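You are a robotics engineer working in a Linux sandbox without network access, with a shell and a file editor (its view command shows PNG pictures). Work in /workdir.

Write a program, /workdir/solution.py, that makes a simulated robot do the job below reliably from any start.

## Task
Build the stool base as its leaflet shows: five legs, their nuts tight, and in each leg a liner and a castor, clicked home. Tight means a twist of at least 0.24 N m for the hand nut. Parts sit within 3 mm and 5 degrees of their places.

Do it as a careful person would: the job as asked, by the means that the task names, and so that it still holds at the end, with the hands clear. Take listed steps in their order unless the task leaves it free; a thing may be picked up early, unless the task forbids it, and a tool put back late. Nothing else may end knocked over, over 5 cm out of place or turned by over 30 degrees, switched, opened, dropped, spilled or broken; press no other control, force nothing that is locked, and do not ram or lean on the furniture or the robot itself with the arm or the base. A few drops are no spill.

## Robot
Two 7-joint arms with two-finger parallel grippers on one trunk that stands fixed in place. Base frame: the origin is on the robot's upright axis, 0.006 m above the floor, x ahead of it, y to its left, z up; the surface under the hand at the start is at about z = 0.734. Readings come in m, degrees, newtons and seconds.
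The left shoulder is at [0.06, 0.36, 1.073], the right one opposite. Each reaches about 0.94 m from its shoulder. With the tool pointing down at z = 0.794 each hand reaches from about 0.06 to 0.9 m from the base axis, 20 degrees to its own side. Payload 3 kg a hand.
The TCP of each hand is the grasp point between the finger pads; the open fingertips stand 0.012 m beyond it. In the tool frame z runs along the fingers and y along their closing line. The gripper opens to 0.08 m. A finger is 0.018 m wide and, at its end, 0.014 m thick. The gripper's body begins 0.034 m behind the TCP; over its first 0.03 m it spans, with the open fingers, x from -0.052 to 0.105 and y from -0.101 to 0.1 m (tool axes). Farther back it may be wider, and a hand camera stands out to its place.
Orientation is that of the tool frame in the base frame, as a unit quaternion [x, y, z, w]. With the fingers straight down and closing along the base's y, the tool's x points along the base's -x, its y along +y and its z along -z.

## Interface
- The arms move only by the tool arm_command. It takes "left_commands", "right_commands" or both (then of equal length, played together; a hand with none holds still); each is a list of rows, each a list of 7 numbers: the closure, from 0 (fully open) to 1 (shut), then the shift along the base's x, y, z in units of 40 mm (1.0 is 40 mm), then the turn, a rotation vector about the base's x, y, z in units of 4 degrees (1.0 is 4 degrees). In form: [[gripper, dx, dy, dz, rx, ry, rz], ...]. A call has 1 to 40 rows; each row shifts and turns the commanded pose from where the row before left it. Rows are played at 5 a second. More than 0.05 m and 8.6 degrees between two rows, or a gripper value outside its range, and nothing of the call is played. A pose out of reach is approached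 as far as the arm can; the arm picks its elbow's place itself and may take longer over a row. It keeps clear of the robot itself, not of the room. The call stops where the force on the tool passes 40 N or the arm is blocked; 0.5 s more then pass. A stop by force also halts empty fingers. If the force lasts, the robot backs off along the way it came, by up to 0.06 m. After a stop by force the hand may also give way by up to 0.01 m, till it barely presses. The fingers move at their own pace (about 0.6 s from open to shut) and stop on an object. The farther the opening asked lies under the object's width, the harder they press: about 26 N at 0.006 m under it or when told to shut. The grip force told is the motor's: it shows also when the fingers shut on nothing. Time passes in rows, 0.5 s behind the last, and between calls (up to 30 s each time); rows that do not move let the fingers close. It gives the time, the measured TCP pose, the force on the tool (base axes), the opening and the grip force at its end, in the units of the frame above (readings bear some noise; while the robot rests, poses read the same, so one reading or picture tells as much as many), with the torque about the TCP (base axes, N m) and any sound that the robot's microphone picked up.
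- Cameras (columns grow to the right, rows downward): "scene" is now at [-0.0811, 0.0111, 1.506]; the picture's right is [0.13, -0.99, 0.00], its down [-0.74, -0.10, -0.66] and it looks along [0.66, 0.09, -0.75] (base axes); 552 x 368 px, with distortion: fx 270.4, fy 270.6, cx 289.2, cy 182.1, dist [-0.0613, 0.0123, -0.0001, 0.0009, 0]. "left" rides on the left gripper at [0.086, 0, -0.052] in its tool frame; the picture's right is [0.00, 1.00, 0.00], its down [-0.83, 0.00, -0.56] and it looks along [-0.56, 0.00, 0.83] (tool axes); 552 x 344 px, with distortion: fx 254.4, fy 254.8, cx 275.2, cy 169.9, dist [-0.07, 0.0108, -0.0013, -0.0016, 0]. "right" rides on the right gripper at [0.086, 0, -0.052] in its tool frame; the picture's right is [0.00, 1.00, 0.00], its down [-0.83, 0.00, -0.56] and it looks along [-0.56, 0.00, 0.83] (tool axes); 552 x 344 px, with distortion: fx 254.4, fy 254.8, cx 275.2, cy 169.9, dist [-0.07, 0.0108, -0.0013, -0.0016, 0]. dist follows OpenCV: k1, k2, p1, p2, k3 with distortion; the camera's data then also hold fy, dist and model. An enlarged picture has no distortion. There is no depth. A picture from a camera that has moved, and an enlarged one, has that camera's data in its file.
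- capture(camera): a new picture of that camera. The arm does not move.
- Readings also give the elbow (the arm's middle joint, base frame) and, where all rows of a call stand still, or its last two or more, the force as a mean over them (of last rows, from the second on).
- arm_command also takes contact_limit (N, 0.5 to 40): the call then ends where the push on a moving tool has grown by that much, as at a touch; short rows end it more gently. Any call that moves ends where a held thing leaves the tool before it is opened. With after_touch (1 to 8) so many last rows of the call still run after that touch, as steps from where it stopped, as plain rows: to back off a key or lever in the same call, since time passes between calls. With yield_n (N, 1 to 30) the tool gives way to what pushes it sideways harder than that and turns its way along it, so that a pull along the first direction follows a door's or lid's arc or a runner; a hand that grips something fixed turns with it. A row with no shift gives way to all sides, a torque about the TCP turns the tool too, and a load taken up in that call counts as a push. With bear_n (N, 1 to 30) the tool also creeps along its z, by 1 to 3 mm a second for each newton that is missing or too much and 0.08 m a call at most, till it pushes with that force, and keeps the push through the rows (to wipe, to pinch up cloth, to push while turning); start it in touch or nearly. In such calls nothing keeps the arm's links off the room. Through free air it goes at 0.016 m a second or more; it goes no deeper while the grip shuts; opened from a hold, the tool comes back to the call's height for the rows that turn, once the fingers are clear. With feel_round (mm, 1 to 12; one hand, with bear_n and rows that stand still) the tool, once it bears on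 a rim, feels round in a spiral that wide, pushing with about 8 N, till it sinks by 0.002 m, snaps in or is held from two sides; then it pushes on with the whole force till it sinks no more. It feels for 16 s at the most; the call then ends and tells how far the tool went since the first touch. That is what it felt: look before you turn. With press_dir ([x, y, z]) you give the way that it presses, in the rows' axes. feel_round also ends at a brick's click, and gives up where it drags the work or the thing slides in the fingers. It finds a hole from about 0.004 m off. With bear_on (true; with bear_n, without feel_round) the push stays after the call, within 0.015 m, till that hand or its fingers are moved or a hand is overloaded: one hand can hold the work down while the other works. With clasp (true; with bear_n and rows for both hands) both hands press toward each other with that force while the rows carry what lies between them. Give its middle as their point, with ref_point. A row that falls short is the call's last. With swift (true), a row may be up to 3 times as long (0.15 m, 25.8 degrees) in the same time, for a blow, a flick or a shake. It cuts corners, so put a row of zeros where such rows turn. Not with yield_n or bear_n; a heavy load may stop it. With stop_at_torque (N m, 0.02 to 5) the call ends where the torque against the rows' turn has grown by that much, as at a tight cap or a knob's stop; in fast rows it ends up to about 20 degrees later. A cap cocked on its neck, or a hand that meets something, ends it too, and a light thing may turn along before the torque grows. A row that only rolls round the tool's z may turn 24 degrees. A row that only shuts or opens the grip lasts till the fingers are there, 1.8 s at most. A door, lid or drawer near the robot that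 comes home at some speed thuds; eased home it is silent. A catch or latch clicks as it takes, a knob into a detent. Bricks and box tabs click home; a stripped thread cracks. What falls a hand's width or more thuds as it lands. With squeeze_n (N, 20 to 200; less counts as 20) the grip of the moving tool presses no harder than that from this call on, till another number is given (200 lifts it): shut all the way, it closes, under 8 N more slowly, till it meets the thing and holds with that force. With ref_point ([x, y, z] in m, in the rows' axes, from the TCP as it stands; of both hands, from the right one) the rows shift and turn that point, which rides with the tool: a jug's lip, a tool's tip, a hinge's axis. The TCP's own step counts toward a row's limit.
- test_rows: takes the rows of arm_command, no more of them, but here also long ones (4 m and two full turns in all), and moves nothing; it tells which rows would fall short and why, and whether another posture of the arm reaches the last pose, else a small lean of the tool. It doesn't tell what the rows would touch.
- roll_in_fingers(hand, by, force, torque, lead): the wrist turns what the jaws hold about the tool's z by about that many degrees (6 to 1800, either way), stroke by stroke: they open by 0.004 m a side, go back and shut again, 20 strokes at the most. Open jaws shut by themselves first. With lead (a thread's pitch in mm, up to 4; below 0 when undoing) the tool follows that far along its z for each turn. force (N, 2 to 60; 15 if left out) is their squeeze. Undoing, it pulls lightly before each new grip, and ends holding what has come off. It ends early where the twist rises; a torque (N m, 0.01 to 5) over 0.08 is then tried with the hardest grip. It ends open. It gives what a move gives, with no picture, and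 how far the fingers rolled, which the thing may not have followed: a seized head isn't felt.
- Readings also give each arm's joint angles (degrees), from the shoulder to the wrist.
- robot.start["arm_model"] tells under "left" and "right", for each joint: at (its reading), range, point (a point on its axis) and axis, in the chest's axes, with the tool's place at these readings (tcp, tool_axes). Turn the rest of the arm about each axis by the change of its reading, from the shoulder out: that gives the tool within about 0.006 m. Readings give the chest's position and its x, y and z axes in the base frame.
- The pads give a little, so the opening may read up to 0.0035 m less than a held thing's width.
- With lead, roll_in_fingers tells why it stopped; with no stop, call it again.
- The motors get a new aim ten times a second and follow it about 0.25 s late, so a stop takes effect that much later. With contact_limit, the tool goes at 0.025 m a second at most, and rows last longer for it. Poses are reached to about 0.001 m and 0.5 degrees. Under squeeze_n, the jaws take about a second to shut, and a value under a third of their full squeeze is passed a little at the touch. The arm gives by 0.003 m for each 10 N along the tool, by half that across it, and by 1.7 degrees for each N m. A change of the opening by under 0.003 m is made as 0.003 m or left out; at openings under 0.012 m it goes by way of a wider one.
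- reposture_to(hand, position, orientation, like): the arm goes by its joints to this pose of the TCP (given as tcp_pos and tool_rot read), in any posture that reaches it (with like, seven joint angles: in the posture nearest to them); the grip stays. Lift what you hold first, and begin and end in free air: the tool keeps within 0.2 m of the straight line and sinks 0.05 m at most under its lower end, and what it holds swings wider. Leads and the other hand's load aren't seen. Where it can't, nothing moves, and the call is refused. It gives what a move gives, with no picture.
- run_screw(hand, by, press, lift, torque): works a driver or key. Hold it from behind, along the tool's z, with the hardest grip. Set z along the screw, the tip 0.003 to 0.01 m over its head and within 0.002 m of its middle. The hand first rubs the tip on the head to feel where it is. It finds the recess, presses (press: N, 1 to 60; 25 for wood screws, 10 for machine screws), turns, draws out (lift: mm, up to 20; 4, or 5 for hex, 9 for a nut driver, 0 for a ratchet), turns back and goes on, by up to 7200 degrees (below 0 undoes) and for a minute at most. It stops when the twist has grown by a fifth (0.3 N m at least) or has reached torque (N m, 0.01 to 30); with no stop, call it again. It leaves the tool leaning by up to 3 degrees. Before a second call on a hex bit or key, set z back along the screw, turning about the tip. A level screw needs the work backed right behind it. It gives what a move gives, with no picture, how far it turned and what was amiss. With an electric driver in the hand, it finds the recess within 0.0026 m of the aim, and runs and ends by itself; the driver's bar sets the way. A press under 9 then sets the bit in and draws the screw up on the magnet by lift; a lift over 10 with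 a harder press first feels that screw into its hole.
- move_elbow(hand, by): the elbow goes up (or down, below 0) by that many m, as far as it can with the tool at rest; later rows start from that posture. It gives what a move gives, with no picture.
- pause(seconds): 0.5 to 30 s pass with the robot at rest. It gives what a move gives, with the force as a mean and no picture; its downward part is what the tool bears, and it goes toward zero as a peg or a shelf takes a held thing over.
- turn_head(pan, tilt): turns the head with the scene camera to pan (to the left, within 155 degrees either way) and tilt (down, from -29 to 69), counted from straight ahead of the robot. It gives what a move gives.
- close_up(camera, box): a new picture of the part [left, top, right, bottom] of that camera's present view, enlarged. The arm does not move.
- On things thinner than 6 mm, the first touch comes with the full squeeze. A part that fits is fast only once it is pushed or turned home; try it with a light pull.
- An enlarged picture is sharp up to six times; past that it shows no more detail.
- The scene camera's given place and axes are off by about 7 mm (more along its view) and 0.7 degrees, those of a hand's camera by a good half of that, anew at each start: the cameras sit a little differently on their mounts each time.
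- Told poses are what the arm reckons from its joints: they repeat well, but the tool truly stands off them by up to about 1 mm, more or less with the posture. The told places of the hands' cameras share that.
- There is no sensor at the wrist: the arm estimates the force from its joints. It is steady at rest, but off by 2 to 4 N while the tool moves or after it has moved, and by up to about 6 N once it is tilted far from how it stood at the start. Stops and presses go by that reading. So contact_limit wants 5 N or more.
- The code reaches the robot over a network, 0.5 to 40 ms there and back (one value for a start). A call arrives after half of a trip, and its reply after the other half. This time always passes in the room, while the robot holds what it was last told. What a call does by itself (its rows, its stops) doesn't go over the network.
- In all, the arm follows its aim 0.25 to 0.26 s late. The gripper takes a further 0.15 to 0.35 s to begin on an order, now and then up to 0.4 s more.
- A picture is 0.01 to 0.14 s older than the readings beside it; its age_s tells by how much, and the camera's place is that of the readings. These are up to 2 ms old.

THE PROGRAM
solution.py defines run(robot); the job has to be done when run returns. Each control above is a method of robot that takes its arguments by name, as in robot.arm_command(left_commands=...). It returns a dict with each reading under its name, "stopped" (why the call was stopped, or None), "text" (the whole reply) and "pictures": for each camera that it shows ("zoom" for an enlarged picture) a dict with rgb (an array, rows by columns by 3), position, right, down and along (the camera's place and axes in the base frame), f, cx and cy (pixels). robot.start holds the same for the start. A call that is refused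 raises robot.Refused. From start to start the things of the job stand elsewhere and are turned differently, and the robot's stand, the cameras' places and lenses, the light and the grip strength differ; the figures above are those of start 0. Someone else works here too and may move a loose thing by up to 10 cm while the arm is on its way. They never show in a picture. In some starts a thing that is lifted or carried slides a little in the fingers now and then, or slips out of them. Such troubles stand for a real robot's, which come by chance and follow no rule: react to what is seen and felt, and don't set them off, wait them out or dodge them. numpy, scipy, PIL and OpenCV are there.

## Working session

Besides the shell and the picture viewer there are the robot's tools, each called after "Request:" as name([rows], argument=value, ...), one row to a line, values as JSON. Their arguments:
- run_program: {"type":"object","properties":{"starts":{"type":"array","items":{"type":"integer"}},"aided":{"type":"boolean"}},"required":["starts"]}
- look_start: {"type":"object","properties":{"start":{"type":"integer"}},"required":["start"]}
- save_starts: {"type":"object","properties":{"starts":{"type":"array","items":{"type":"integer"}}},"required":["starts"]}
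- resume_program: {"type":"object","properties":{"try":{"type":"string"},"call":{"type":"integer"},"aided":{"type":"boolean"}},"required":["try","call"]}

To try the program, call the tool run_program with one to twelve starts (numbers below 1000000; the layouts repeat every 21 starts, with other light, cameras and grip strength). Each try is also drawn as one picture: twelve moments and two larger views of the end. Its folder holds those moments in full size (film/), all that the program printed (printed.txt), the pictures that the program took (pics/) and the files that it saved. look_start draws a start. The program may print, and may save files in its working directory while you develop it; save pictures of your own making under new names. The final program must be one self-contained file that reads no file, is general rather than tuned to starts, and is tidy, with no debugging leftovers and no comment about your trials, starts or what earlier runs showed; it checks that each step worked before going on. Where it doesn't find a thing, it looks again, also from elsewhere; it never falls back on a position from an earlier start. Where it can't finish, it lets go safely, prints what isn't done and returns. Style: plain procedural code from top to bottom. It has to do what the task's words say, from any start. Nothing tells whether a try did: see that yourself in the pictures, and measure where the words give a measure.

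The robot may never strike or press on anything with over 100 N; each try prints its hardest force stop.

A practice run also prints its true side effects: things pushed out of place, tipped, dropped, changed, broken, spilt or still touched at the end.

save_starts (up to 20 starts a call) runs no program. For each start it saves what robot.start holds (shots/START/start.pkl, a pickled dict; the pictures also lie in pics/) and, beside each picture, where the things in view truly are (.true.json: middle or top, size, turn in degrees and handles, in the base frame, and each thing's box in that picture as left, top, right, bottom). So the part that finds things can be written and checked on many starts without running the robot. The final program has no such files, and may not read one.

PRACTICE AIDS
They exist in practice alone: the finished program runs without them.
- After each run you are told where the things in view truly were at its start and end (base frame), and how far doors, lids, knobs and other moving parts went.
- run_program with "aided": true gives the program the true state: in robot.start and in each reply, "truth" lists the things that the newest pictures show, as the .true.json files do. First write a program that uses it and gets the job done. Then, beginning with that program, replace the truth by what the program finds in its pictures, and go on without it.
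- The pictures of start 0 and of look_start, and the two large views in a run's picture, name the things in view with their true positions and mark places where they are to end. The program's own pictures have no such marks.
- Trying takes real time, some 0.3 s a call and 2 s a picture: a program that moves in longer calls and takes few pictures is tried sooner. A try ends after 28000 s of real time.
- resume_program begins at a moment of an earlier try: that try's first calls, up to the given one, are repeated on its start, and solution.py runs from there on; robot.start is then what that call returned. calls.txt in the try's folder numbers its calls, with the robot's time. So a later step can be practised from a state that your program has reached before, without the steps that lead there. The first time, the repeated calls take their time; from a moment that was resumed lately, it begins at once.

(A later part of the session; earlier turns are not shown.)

```bash
cd /workdir; ls; wc -l src/*; ls dev; ls runs | tail -15
```

```text
__pycache__
dev
mont.py
pics
runs
shots
solution.py
src
src_bak_024
start0
  267 src/s1_shapes.py
  149 src/s2_vision.py
  134 src/s3_search.py
  257 src/s4_arm.py
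   49 src/s5_seats.py
  191 src/s6_survey.py
  243 src/s7_plan.py
  359 src/s8_skills.py
   76 src/s9_run.py
 1725 total
al.py
ba.py
build.sh
c1.py
calib.pkl
e.py
e1.py
e10.py
e2.py
e3.py
e4.py
e5.py
e6.py
e7.py
e8.py
e9.py
ed.py
fin.py
hubs.pkl
kin.py
kinlib.py
lay.py
layouts.pkl
lib0.py
lib1.py
log.py
m1.py
m2.py
m3.py
m4.py
mock.py
o
p1.py
parts.pkl
pp.py
q.py
r1.py
r2.py
r3.py
r4.py
r5.py
r6.py
r7.py
r8.py
show.py
sv.py
t.py
t0.py
t1.py
t2.py
t3.py
t4.py
t5.py
t6.py
t6p.py
t7.py
t7p.py
t8.py
t9.py
tr.py
v1.py
v2.py
v3.py
vis.py
x1.py
x2.py
x3.py
024_start2141
024_start2160
025_start2123
026_start1003
026_start1016
026_start2123
026_start2126
026_start2141
026_start2160
026_start3001
026_start3002
026_start3004
026_start3008
026_start3012
026_start79
```

```bash
cd /workdir/src; cat s1_shapes.py s2_vision.py s3_search.py
```

```text
"""Builds the stool base: five legs, then five hand nuts, five liners and five castors.

The hub and the parts are found by fitting their shapes to the edges in the pictures. For each
seat the program looks over the table, plans a grasp that suits both the part and the seat (by way
of a free spot where no single grasp does), measures the part in the hand, and feels it home.

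Poses are 4 x 4 matrices in the base frame, lengths are in m and angles in degrees.
"""
from collections import Counter
from functools import lru_cache
from itertools import islice, product

import cv2
import numpy as np
from numpy.linalg import inv, norm
from scipy.spatial.transform import Rotation

HANDS = ("left", "right")
STEPS = ("leg", "nut", "liner", "castor")
UP = np.array([0.0, 0.0, 1.0])

READINGS = {}       # the robot's latest readings
SOUNDS = Counter()  # the clicks of castors going home and the pops of castors coming out
ARMS = {}           # for each hand: its kinematics, its commanded pose and what it holds
CAMERAS = {}        # for each camera: its lens, its mount and the error of that mount
THINGS = []         # all that lies on the table: kind, pose and, once fitted, the number of its seat
FAILED = []         # tool poses at which something went wrong; later plans shun them
SWEEPS = []         # the views taken in search of missing parts; later ones come from other sides
DECOYS = []         # what looked like a part, but was none at a close look


# ---------------------------------------------------------------- geometry

def frame(x=0.0, y=0.0, z=0.0, roll=0.0, pitch=0.0, yaw=0.0):
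    pose = np.eye(4)
    pose[:3, :3] = Rotation.from_euler("xyz", [roll, pitch, yaw], degrees=True).as_matrix()
    pose[:3, 3] = x, y, z
    return pose


def shifted(pose, shift):
    pose = pose.copy()
    pose[..., :3, 3] += shift
    return pose


def moved(pose, twist):
    """The pose shifted by twist[:3] and turned about its origin by twist[3:] (radians)."""
    pose = shifted(pose, twist[:3])
    pose[:3, :3] = Rotation.from_rotvec(twist[3:]).as_matrix() @ pose[:3, :3]
    return pose


def twist_to(start, end):
    turn = Rotation.from_matrix(end[..., :3, :3] @ np.swapaxes(start[..., :3, :3], -1, -2))
    return np.concatenate([end[..., :3, 3] - start[..., :3, 3], turn.as_rotvec()], -1)


def apply(pose, points):
    points = np.asarray(points, float)
    origin = pose[..., None, :3, 3] if points.ndim > 1 else pose[..., :3, 3]
    return points @ np.swapaxes(pose[..., :3, :3], -1, -2) + origin


def unit(vectors):
    return vectors / np.maximum(norm(vectors, axis=-1, keepdims=True), 1e-12)


def heading(vector):
    return np.degrees(np.arctan2(vector[..., 1], vector[..., 0]))


def box(pose, x, y, z):
    return pose, (x / 2, y / 2, z / 2, 0, 0)


def rod(pose, radius, length, bevel=0.0):
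    return pose, (radius, radius, length / 2, 1, bevel)


def pack(solids):
    """Boxes and rods as two arrays: frames, and rows of (half sizes, is round, bevel)."""
    return np.array([s[0] for s in solids]).reshape(-1, 4, 4), np.array([s[1] for s in solids]).reshape(-1, 5)


def placed(pose, solids):
    return [(pose @ place, size) for place, size in solids]


def distance(points, solids, limit=0.03):
    """How far each point is from the nearest solid, up to the limit; below zero inside."""
    flat = points.reshape(-1, 3)
    nearest, low, high = np.full(len(flat), limit), flat.min(0), flat.max(0)
    for place, (x, y, z, is_round, bevel) in solids:
        span = np.abs(place[:3, :3]) @ (x, y, z) + limit
        if (place[:3, 3] + span < low).any() or (place[:3, 3] - span > high).any():
            continue
        near = np.flatnonzero(flat[:, 2] < place[2, 3] + span[2])
        local = np.abs((flat[near] - place[:3, 3]) @ place[:3, :3]).T
        if is_round:
            over = np.array([np.hypot(local[0], local[1]) - x, local[2] - z]) + bevel
        else:
            over = local - [[x], [y], [z]]
        nearest[near] = np.minimum(nearest[near], norm(over.clip(0), axis=0) + over.max(0).clip(None, 0) - bevel)
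    return nearest.reshape(points.shape[:-1])


def hidden(points, eye, solids, grow):
    """Which points the solids, grown by that much, hide from the eye."""
    frames, sizes = pack(solids)
    half = (sizes[:, :3] - 0.3 * sizes[:, 4:] + grow)[:, None]
    start = (points - frames[:, None, :3, 3]) @ frames[:, :3, :3]
    ray = (eye - points) @ frames[:, :3, :3] + 1e-12
    enter = ((-np.sign(ray) * half - start) / ray).max(-1)
    leave = ((np.sign(ray) * half - start) / ray).min(-1)
    flat = (ray[..., :2] ** 2).sum(-1)
    middle = -(start * ray)[..., :2].sum(-1) / flat
    chord = middle ** 2 - ((start[..., :2] ** 2).sum(-1) - half[..., 0] ** 2) / flat
    chord = np.where(sizes[:, 3:4] > 0, np.sqrt(np.maximum(chord, 0)), np.inf)
    return (np.maximum(enter, middle - chord).clip(0, 1) < np.minimum(leave, middle + chord).clip(0, 1)).any(0)


def circle(pose, radius, pitch=0.002):
    """Points and tangents along a circle."""
    angle = np.linspace(0, 2 * np.pi, max(12, int(2 * np.pi * radius / pitch)), endpoint=False)
    radial = np.c_[np.cos(angle), np.sin(angle), 0 * angle]
    return np.c_[apply(pose, radius * radial), np.cross(UP, radial) @ pose[:3, :3].T]


def line(a, b, pitch=0.002):
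    """Points and tangents along a straight edge."""
    count = max(1, int(norm(b - a) / pitch))
    return np.c_[a + (b - a) * (np.arange(count)[:, None] + 0.5) / count, np.tile(unit(b - a), (count, 1))]


def sharp_edges(solids, pitch):
    edges = [np.zeros((0, 6))]
    for place, (x, y, z, is_round, bevel) in solids:
        if not is_round:
            corners = apply(place, list(product((-x, x), (-y, y), (-z, z))))
            edges += [line(corners[i], corners[i | b], pitch) for i in range(8) for b in (1, 2, 4) if not i & b]
        elif not bevel:
            edges += [circle(place @ frame(z=end), x, pitch) for end in (-z, z)]
    return np.vstack(edges)


def skin(solids, pitch):
    """Points spread over the surfaces of the solids."""
    points = []
    for place, (x, y, z, is_round, _) in solids:
        grid = np.array(list(product(*(np.linspace(-1, 1, int(2 * h / pitch) + 2 + is_round) for h in (x, y, z)))))
        grid = grid[np.abs(grid).max(1) == 1]
        if is_round:
            grid[:, :2] = unit(grid[:, :2]) * np.abs(grid[:, :2]).max(1, keepdims=True)
        points.append(apply(place, grid * (x, y, z)))
    return np.vstack(points)


# ---------------------------------------------------------------- the kit

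def shape(solids, marks=(), pitch=0.002, plain=True, **facts):
    """A thing's solids and its edges: those of the solids (if plain) and the marks, such as holes."""
    drawn = solids if plain else []
    return dict(solids=solids, rods=[s for s in drawn if s[1][3]], pitch=pitch,
                edges=np.vstack([sharp_edges(drawn, pitch), *marks]), **facts)


def leg_edges():
    """The top's edges only: the sides mirror the board and hardly show."""
    corners = np.array([(64, 15.3, 9), (-98, 15.3, 9), (-98, -15.3, 9), (64, -15.3, 9)]) / 1000
    return [line(a, b, pitch) for a, b, pitch in zip(corners, corners[1:], (0.003, 0.0015, 0.003))] + [
        circle(frame(0.08, 0, 0.012), 0.0179, 0.0015), circle(frame(0.08, 0, 0.012), 0.0087, 0.001),
        circle(frame(-0.08, 0, 0.009), 0.0049, 0.001)]


def nut_edges():
    rim = [apply(frame(yaw=22.5 * i), (0.0139 if i % 2 else 0.0161, 0, 0)) for i in range(17)]
    edges = [line(corner - 0.0085 * UP, corner + 0.0085 * UP, 0.005) for corner in rim[:16:2]]
    for z in (-0.0085, 0.0085):
        edges += [line(a + z * UP, b + z * UP) for a, b in zip(rim, rim[1:])] + [circle(frame(z=z), 0.0041, 0.001)]
    return edges


def pad_edges():
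    """Where the dark pads of the open fingers end, in the tool frame."""
    ends = np.array([[(9, 49.2, -3), (9, 49.2, 8)], [(9, 40, 9.8), (9, 48, 9.8)], [(7, 49.2, -4.5), (-7, 49.2, -4.5)]])
    return [line(*(pair * (0.001, side, 0.001)), 0.0001) for pair in ends for side in (-0.001, 0.001)]


# The jig's and the hub's origins lie on the hub's axis in the board's top, x away from the robot.
SPOKES = [frame(yaw=180 + 72 * k) for k in range(5)]
TABLE_Z = -0.012

# For the parts: the nose is the point that enters first, and it is home so deep below the seat's mouth.
# Higher than rim over its home it may still catch on an edge, and is pressed with no more than its touch (N).
# Rest is the origin's usual height over what it lies on, shade the range of its brightness against
# its surroundings, and least the score that a fit of it has to reach.
SHAPES = {
    "jig": shape(
        [box(frame(-0.015, -0.02, -0.006), 0.45, 0.92, 0.012), box(frame(-0.051, 0.3425, 0.012), 0.362, 0.175, 0.024)]
        + [box(spoke @ frame(0.205, 0, 0.012), 0.04, 0.04, 0.024) for spoke in SPOKES], pitch=0.008),
    "hub": shape(
        [rod(frame(z=0.02), 0.0798, 0.008), rod(frame(z=0.0341), 0.031, 0.0202)]
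        + [rod(spoke @ frame(0.055, 0, 0.042), 0.004, 0.036, 0.001) for spoke in SPOKES],
        [circle(frame(z=0.0442), 0.0246)], radius=0.085, grain=0.003),
    "pads": shape([], pad_edges(), radius=0.06),
    "leg": shape(
        [box(frame(-0.0155, 0, -0.0015), 0.166, 0.032, 0.021), rod(frame(0.08), 0.0183, 0.024)], leg_edges(),
        plain=False, radius=0.1, grain=0.0025, nose=(-0.08, 0, -0.012), depth=0.036, rim=0.006, touch=3.5,
        rest=0.012, shade=(0, 9), least=0.4),
    "nut": shape(
        [rod(frame(), 0.0139, 0.017)], nut_edges(), plain=False,
        radius=0.018, grain=0.0016, nose=(0, 0, -0.0085), depth=0.0065, rim=0.0035, touch=3.5,
        rest=0.0085, shade=(0, 0.85), least=0.42),
    "liner": shape(
        [rod(frame(), 0.013, 0.008), rod(frame(z=-0.012), 0.008, 0.016)],
        [circle(frame(z=z), 0.0056, 0.001) for z in (0.004, -0.02)],
        pitch=0.001, radius=0.021, grain=0.0016, nose=(0, 0, -0.02), depth=0.016, rim=0.013, touch=6.5,
        rest=0.006, shade=(0.85, 9), least=0.6),
    "castor": shape(
        [rod(frame(y=y, roll=90), 0.025, 0.013, 0.0028) for y in (-0.0157, 0.0157)]
        + [rod(frame(roll=90), 0.0214, 0.0154), rod(frame(-0.013, 0, -0.0155), 0.0092, 0.031),
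           rod(frame(-0.013, 0, -0.0414), 0.0052, 0.0208, 0.001)],
        [circle(frame(y=y, roll=90), 0.0159) for y in (-0.0224, 0.0224)],
        radius=0.055, grain=0.002, nose=(-0.013, 0, -0.0518), depth=0.0208, rim=0.008, touch=5,
        rest=0.025, shade=(0, 1.1), least=0.35),
}


def hand_solids(opening):
    """The gripper in its tool frame: the two fingers' tips and shafts, then body, camera and wrist."""
    sides = (-1, 1)
    return ([box(frame(0, s * (opening / 2 + 0.007), 0.002), 0.018, 0.014, 0.02) for s in sides]
            + [box(frame(0, s * (opening / 2 + 0.0135), -0.019, roll=s * 25), 0.02, 0.014, 0.032) for s in sides]
            + [box(frame(z=-0.044), 0.044, 0.202, 0.02), box(frame(z=-0.08), 0.064, 0.202, 0.052),
               box(frame(-0.0415, 0, -0.063), 0.023, 0.034, 0.038),
               box(frame(0.093, 0, -0.065, pitch=-34), 0.025, 0.042, 0.027),
               box(frame(0.058, 0, -0.085, pitch=-15), 0.06, 0.03, 0.02),
               rod(frame(z=-0.18), 0.046, 0.15), rod(frame(z=-0.13), 0.08, 0.04)])


def solids_of(things):
    return [solid for thing in things for solid in placed(thing["pose"], SHAPES[thing["kind"]]["solids"])]


def obstacles(*spared):
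    """The solids of the room (table, leaflets, side bench), of the hub's ribs and of all things but these."""
    room = [box(frame(z=TABLE_Z - 0.1), 2, 3, 0.2), box(frame(0.42, 0, 0.1), 0.2, 3, 0.36),
            box(frame(0, -0.85, 0), 0.8, 0.6, 0.24), rod(frame(z=0.0275), 0.079, 0.007)]
    return placed(the("jig")["pose"], room) + solids_of(others(*spared))


def others(*things):
    return [thing for thing in THINGS if not any(thing is t for t in things)]


def the(kind, seat=None):
    return next((t for t in THINGS if t["kind"] == kind and t.get("seat") == seat), None)


def loose(*kinds):
    return [t for t in THINGS if t["kind"] in kinds and t.get("seat") is None]


def spot(thing):
    return thing["pose"][:3, 3]


# ---------------------------------------------------------------- pictures and edges

def camera_pose(picture):
    pose = frame(*picture["position"])
    pose[:3, :3] = Rotation.from_matrix(np.array([picture[k] for k in ("right", "down", "along")]).T).as_matrix()
    return pose


def boost(colours):
    """The gain that makes an edge in the shade count about as much as one in the light."""
    return 8 / np.sqrt(np.maximum(colours.mean(-1), 0) + 8)


def make_view(camera, picture, screens=()):
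    """An enlarged picture made ready for fitting. Screens are solids that stand in its way."""
    image = cv2.GaussianBlur(picture["rgb"].astype(np.float32), (0, 0), 0.9)
    noise = np.median(norm(image[1:] - image[:-1], axis=2) * boost(image[1:]))
    return dict(camera=camera, told=camera_pose(picture), image=image, noise=noise, f=picture["f"],
                centre=np.array([picture["cx"], picture["cy"]]), screens=list(screens))


def eye_of(view):
    return view["told"] @ CAMERAS[view["camera"]]["error"]


def project(view, points):
    local = apply(inv(eye_of(view)), points)
    return view["f"] * local[..., :2] / np.maximum(local[..., 2:], 1e-3) + view["centre"]


def rays(view, pixels):
    return unit(np.c_[(pixels - view["centre"]) / view["f"], np.ones(len(pixels))]) @ eye_of(view)[:3, :3].T


def on_level(view, pixels, z):
    eye, ray = eye_of(view)[:3, 3], rays(view, pixels)
    return eye + ray * (z - eye[2]) / np.minimum(ray[:, 2:], -1e-3)


def in_picture(view, pixels, margin=4):
    return ((pixels > margin) & (pixels < np.array(view["image"].shape[1::-1]) - 1 - margin)).all(-1)


def outline(kind, eye):
    """Points and tangents of the edges that a thing shows to an eye, both in its own frame."""
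    model = SHAPES[kind]
    edges = [model["edges"]]
    for place, (radius, _, half, _, bevel) in model["rods"]:
        middle, axis = place[:3, 3], place[:3, 2] * (half - bevel)
        side = unit(np.cross(axis, eye - middle)) * radius
        for sign in (-1, 1):
            edges.append(line(middle + sign * side - axis, middle + sign * side + axis, model["pitch"]))
            if bevel:
                rim = circle(shifted(place, sign * axis), radius - bevel, model["pitch"])
                out = unit(np.cross(rim[:, 3:], eye - rim[:, :3]))
                out *= np.sign((out * (rim[:, :3] - middle - sign * axis)).sum(1, keepdims=True))
                rim[:, :3] += bevel * out
                edges.append(rim[sign * out @ place[:3, 2] > -0.02])
    edges = np.vstack(edges)
    return edges[~hidden(edges[:, :3], eye, model["solids"], -0.0001)]


def visible_edges(view, thing, screens):
    pose, eye = thing["pose"], eye_of(view)[:3, 3]
    edges = outline(thing["kind"], apply(inv(pose), eye))
    points, tangents = apply(pose, edges[:, :3]), edges[:, 3:] @ pose[:3, :3].T
    keep = in_picture(view, project(view, points)) & (np.abs((tangents * unit(points - eye)).sum(1)) < 0.95)
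    keep[keep] = ~hidden(points[keep], eye, screens, 0.001)
    return points[keep], tangents[keep]


def match_edges(view, points, tangents, reach):
    """Looks for each model edge within reach across it. Gives directions, gaps along them and weights."""
    eye = eye_of(view)[:3, 3]
    pixels = project(view, points)
    along = unit(project(view, points + 1e-4 * tangents) - pixels)
    across = along[:, ::-1] * (-1, 1)
    normals = unit(np.cross(points - eye, tangents))
    gain = ((project(view, points + 1e-4 * normals) - pixels) * across).sum(1) / 1e-4
    span = max(2.0, np.ceil(reach * np.median(np.abs(gain))))
    offsets = np.arange(-span - 1, span + 1.1, 0.5)
    grid = pixels[:, None] + across[:, None] * offsets[:, None]
    strips = [cv2.remap(view["image"], (grid + slide * along[:, None]).astype(np.float32), None, cv2.INTER_CUBIC,
                        borderMode=cv2.BORDER_REPLICATE) for slide in (-2, 0, 2)]
    profile = sum(strips) / 3
    slope = norm(profile[:, 2:] - profile[:, :-2], axis=2)
    before, here, after = slope[:, :-2], slope[:, 1:-1], slope[:, 2:]
    skew = norm(strips[2] - strips[0], axis=2)[:, 2:-2] / (4 * here + 1e-3)
    strength = np.maximum(here * boost(profile[:, 2:-2]) - 1.5 * view["noise"], 0)
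    strength = strength / (strength + 2) * (here >= before) * (here >= after) / (1 + (skew / (0.15 + 60 * reach)) ** 4)
    best = np.arange(len(points)), (strength * np.exp(-(offsets[2:-2] / span) ** 2)).argmax(1)
    peak = 0.25 * (before - after)[best] / np.minimum((before - 2 * here + after)[best], -1e-6)
    return normals, (offsets[2:-2][best[1]] + peak.clip(-0.5, 0.5)) / gain, strength[best], 1 / np.abs(gain)


def screens_for(view, thing, things):
    """The solids that may hide some of the thing in this view."""
    solids = solids_of([t for t in things if t is not thing])
    frames, sizes = pack(solids)
    sight = unit(spot(thing) - eye_of(view)[:3, 3])
    off = norm(np.cross(frames[:, :3, 3] - spot(thing), sight), axis=1) - norm(sizes[:, :3], axis=1)
    return view["screens"] + [s for s, o in zip(solids, off) if o < SHAPES[thing["kind"]].get("radius", 1)]


def fit(things, views, slack, around, reaches=(0.004, 0.003, 0.002, 0.001, 0.001), axes=np.eye(3), calibrate=()):
    """Moves the things till their edges lie on those in the views; the things around may hide them.

    Slack is how far each may be off at first: shifts and turns, along and about the axes. The mounts
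    of the cameras in calibrate are fitted too. Each thing gets a score, the share of its edges found,
    and the number of edge points seen.
    """
    first = [thing["pose"] for thing in things]
    size = 6 * (len(things) + len(calibrate))
    prior = np.diag(np.tile([0.005] * 3 + [0.01] * 3, size // 6) ** -2.0)
    for i, off in enumerate(np.broadcast_to(slack, (len(things), 6))):
        scale = np.kron(np.eye(2), axes) / np.r_[off[:3], np.radians(off[3:])]
        prior[6 * i:6 * i + 6, 6 * i:6 * i + 6] = scale @ scale.T
    screens = [[screens_for(view, thing, around) for view in views] for thing in things]
    for reach in reaches:
        rows = [np.zeros((0, size + 4))]
        for (i, thing), (j, view) in product(enumerate(things), enumerate(views)):
            points, tangents = visible_edges(view, thing, screens[i][j])
            if len(points) < 8 or thing.get("only_in", view) is not view:
                continue
            normals, gaps, strength, pixel = match_edges(view, points, tangents, reach)
            slopes = np.zeros((len(points), size // 6, 6))
            slopes[:, i] = np.c_[normals, np.cross(points - spot(thing), normals)]
            if view["camera"] in calibrate:
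                eye = eye_of(view)
                slopes[:, len(things) + calibrate.index(view["camera"])] = -np.c_[
                    normals @ eye[:3, :3], np.cross(points - eye[:3, 3], normals) @ eye[:3, :3]]
            blur = np.hypot(0.4 * pixel, 0.0002)
            rows.append(np.c_[slopes.reshape(-1, size), gaps, strength, blur, np.full(len(points), i)])
        rows = np.vstack(rows)
        slopes, (gaps, strength, blur, owner) = rows[:, :size], rows[:, size:].T
        drift = np.concatenate([twist_to(a, thing["pose"]) for a, thing in zip(first, things)]
                               + [twist_to(np.eye(4), CAMERAS[camera]["error"]) for camera in calibrate])
        step = np.zeros(size)
        for _ in range(6):
            weight = strength / (2 * blur) ** 2 / (1 + ((gaps - slopes @ step) / np.maximum(reach / 4, blur)) ** 2)
            step = np.linalg.solve((slopes.T * weight) @ slopes + prior, slopes.T @ (weight * gaps) - prior @ drift)
        found = strength * np.exp(-((gaps - slopes @ step) / (2.2 * blur)) ** 2)
        for i, (thing, twist) in enumerate(zip(things, step.reshape(-1, 6))):
            seen = np.sum(owner == i)
            thing.update(pose=moved(thing["pose"], twist), seen=seen, score=found[owner == i].sum() / (seen + 5))
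        for camera, twist in zip(calibrate, step.reshape(-1, 6)[len(things):]):
            CAMERAS[camera]["error"] = CAMERAS[camera]["error"] @ moved(np.eye(4), twist)


# ---------------------------------------------------------------- finding things in pictures

@lru_cache(maxsize=None)
def attitudes(kind, thorough):
    """The ways a thing may lie: the usual ones, or all."""
    if kind == "hub":
        angles = product([0], [0], range(-36, 36, 2))
    elif kind == "leg":
        angles = product((-22, 0, 22) if thorough else [0], (-12, 0, 12) if thorough else [0], range(0, 360, 3))
    elif kind == "castor" and thorough:
        angles = [(roll, pitch, yaw) for pitch in np.arange(-90, 91, 22.5) for yaw in range(0, 360, 15)
                  for roll in np.linspace(0, 360, max(1, 4 * round(4 * np.cos(np.radians(pitch)))), endpoint=False)]
    elif kind == "castor":
        angles = product((-90, 0, 90), [0], range(0, 360, 20))
    else:
        angles = [(0, 0, 0), (0, 0, 15), (0, 0, 30), (180, 0, 0),
                  *product([0], (25, 50, 75, 100) if thorough else [80], range(0, 360, 20))]
    return np.array([frame(0, 0, 0, *a) for a in angles])


@lru_cache(maxsize=None)
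def template(kind, direction):
    edges = outline(kind, unit(np.array(direction, float)))
    return edges[np.linspace(0, len(edges) - 1, 90).astype(int)]


def flatten(view, plane, cells, grain):
    """The view projected on the xy plane of that pose, so many cells to each side of its origin."""
    x, y = np.mgrid[-cells:cells + 1, -cells:cells + 1] * grain
    pixels = project(view, apply(plane, np.stack([x, y, 0 * x], -1)))
    blur = 0.4 * grain * view["f"] / norm(plane[:3, 3] - eye_of(view)[:3, 3])
    image = cv2.GaussianBlur(view["image"], (0, 0), blur)
    flat = cv2.remap(image, pixels.astype(np.float32), None, cv2.INTER_LINEAR, borderMode=cv2.BORDER_REPLICATE)
    return flat, in_picture(view, pixels)


def search(kind, view, plane, extent, turns):
    """Slides the thing's outline over a plane. Gives the match for each turn and cell, and the cells' places."""
    grain, eye = SHAPES[kind]["grain"], eye_of(view)[:3, 3]
    toward = np.rint(7 * unit(eye - plane[:3, 3]) @ turns[:, :3, :3]).astype(int)
    edges = np.array([template(kind, tuple(direction)) for direction in toward])
    poses, eye = inv(plane) @ shifted(turns, plane[:3, 3]), apply(inv(plane), eye)
    a, b = (apply(poses, edges[..., :3] + step * edges[..., 3:]) - eye for step in (0, 1e-4))
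    a, b = (eye[:2] - p[..., :2] * eye[2] / p[..., 2:] for p in (a, b))
    offsets, slants = np.rint(a / grain).astype(int), np.rint(heading(b - a) / 22.5).astype(int) % 8
    cells, rim = int(extent / grain), np.abs(offsets).max()
    image, inside = flatten(view, plane, cells + rim, grain)
    dx, dy = np.gradient(image, axis=(0, 1)) * boost(image)[..., None]
    slope = np.array([norm(dy * np.cos(t) - dx * np.sin(t), axis=2) for t in np.radians(22.5 * np.arange(8))])
    maps = np.maximum(slope - np.roll(slope, 4, 0), 0) / (slope.max(0) + 4) * inside
    windows = np.lib.stride_tricks.sliding_window_view(maps.astype(np.float32), (2 * cells + 1,) * 2, (1, 2))
    match = np.array([windows[s, o[:, 0] + rim, o[:, 1] + rim].mean(0) for s, o in zip(slants, offsets)])
    x, y = np.mgrid[-cells:cells + 1, -cells:cells + 1] * grain
    return match, apply(plane, np.stack([x, y, 0 * x], -1))


def facing(view, point):
    sight = unit(eye_of(view)[:3, 3] - point)
    return frame(*point, pitch=np.degrees(np.arccos(sight[2])), yaw=heading(sight))


def evidence(thing):
    return (thing["score"] - 0.2) * thing["seen"]


def likeliest(guesses):
    """The first of these fits, unless another is clearly better."""
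    best = max(guesses, key=evidence)
    return best if best["score"] > guesses[0]["score"] + 0.05 else guesses[0]


def locate(kind, view, near, extent, around, turns=None, tries=6, slack=(0.01, 0.01, 0.01, 10, 10, 10)):
    """The best fit of such a thing near a point."""
    turns = attitudes(kind, True) if turns is None else turns
    plane = frame(*near) if kind in ("hub", "leg") else facing(view, near)
    match, places = search(kind, view, plane, extent, turns)
    match, guesses = match.reshape(len(turns), -1), []
    best = match.max(1)
    while len(guesses) < tries and best.max() >= 0:
        i = best.argmax()
        guesses.append(dict(kind=kind, pose=shifted(turns[i], places.reshape(-1, 3)[match[i].argmax()])))
        best[norm(turns - turns[i], axis=(1, 2)) < 0.6] = -1
        fit(guesses[-1:], [view], slack, around, (0.004, 0.003, 0.002, 0.0015))
    thing = max(guesses, key=evidence)
    fit([thing], [view], slack, around, (0.002, 0.0015, 0.001))
    return thing


def sweep_stem(castor, views, around, solids):
    """The wheels look alike all round, so the stem is tried at every angle about their axle that has room."""
    poses = castor["pose"] @ np.array([frame(pitch=pitch, yaw=yaw) for pitch in range(0, 360, 6) for yaw in (0, 180)])
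    room = distance(apply(poses, SHAPES["castor"]["nose"]), solids, 0.0)
    guesses = [dict(castor, pose=pose) for pose in poses[room == room.max()]]
    for reaches in (0.003,), (0.002, 0.001, 0.001):
        for guess in guesses:
            fit([guess], views, (0.001, 0.001, 0.001, 1, 4, 1), around, reaches, guess["pose"][:3, :3])
        guesses = sorted(guesses, key=evidence)[-12:]
    castor.update(guesses[-1])


def looks_right(view, kind, point):
    """Whether it is as bright round the point, against the whole view, as such a part is, and not brown like wood."""
    pixels = project(view, skin([box(frame(*point), *[0.012] * 3)], 0.007)).astype(np.float32)
    colour = np.median(cv2.remap(view["image"], pixels[None], None, cv2.INTER_LINEAR)[0], axis=0) + 3
    darkest, brightest = np.median(view["image"][::4, ::4].mean(2)) * np.array(SHAPES[kind]["shade"])
    return darkest < colour.mean() < brightest and (colour[0] < 1.8 * colour[2] or kind == "leg")


def find_hub(view, near, extent, turns):
    return max((locate("hub", view, near + z * UP, extent, [], turns, 1, (0.02, 0.02, 0.02, 0.01, 0.01, 5))
                for z in (-0.024, -0.012, 0, 0.012, 0.024)), key=evidence)


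def fit_cameras(hub_views, other_views, pads):
    """Fits the hub, the jig and the cameras' mounts: first to where each view shows the hub, then to all edges."""
    hub, jig, cameras = the("hub"), the("jig"), tuple(CAMERAS)
    turns = np.array([frame(yaw=heading(hub["pose"][:3, 0]) + turn) for turn in range(-12, 13, 2)])
    sightings = [find_hub(view, spot(hub), 0.06, turns) for view in hub_views]
    rows, places = [0.1 * np.eye(12)[3:]], [np.zeros(9)]
    for view, seen in zip(hub_views, sightings):
        row = np.eye(3, 12) - np.kron(np.eye(4)[1 + cameras.index(view["camera"])], view["told"][:3, :3])
        rows.append(row * (seen["score"] > 0.45))
        places.append(spot(seen) * (seen["score"] > 0.45))
    solution = np.linalg.lstsq(np.vstack(rows), np.concatenate(places), rcond=None)[0].reshape(4, 3)
    hub["pose"] = frame(*solution[0], yaw=np.median([heading(seen["pose"][:3, 0]) for seen in sightings]))
    jig["pose"] = hub["pose"]
    for camera, shift in zip(cameras, solution[1:]):
        CAMERAS[camera]["error"] = frame(*shift)
    level, fixed = (0.01, 0.01, 0.01, 0.01, 0.01, 3), (1e-5, 1e-5, 1e-5, 0.01, 0.01, 0.01)
    fit([hub], hub_views, level, [], calibrate=cameras)
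    fit([hub, jig, *pads], hub_views + other_views, [level] * 2 + [fixed] * len(pads), THINGS,
        (0.007, 0.005, 0.004, 0.003, 0.002, 0.001, 0.001), calibrate=cameras)
```

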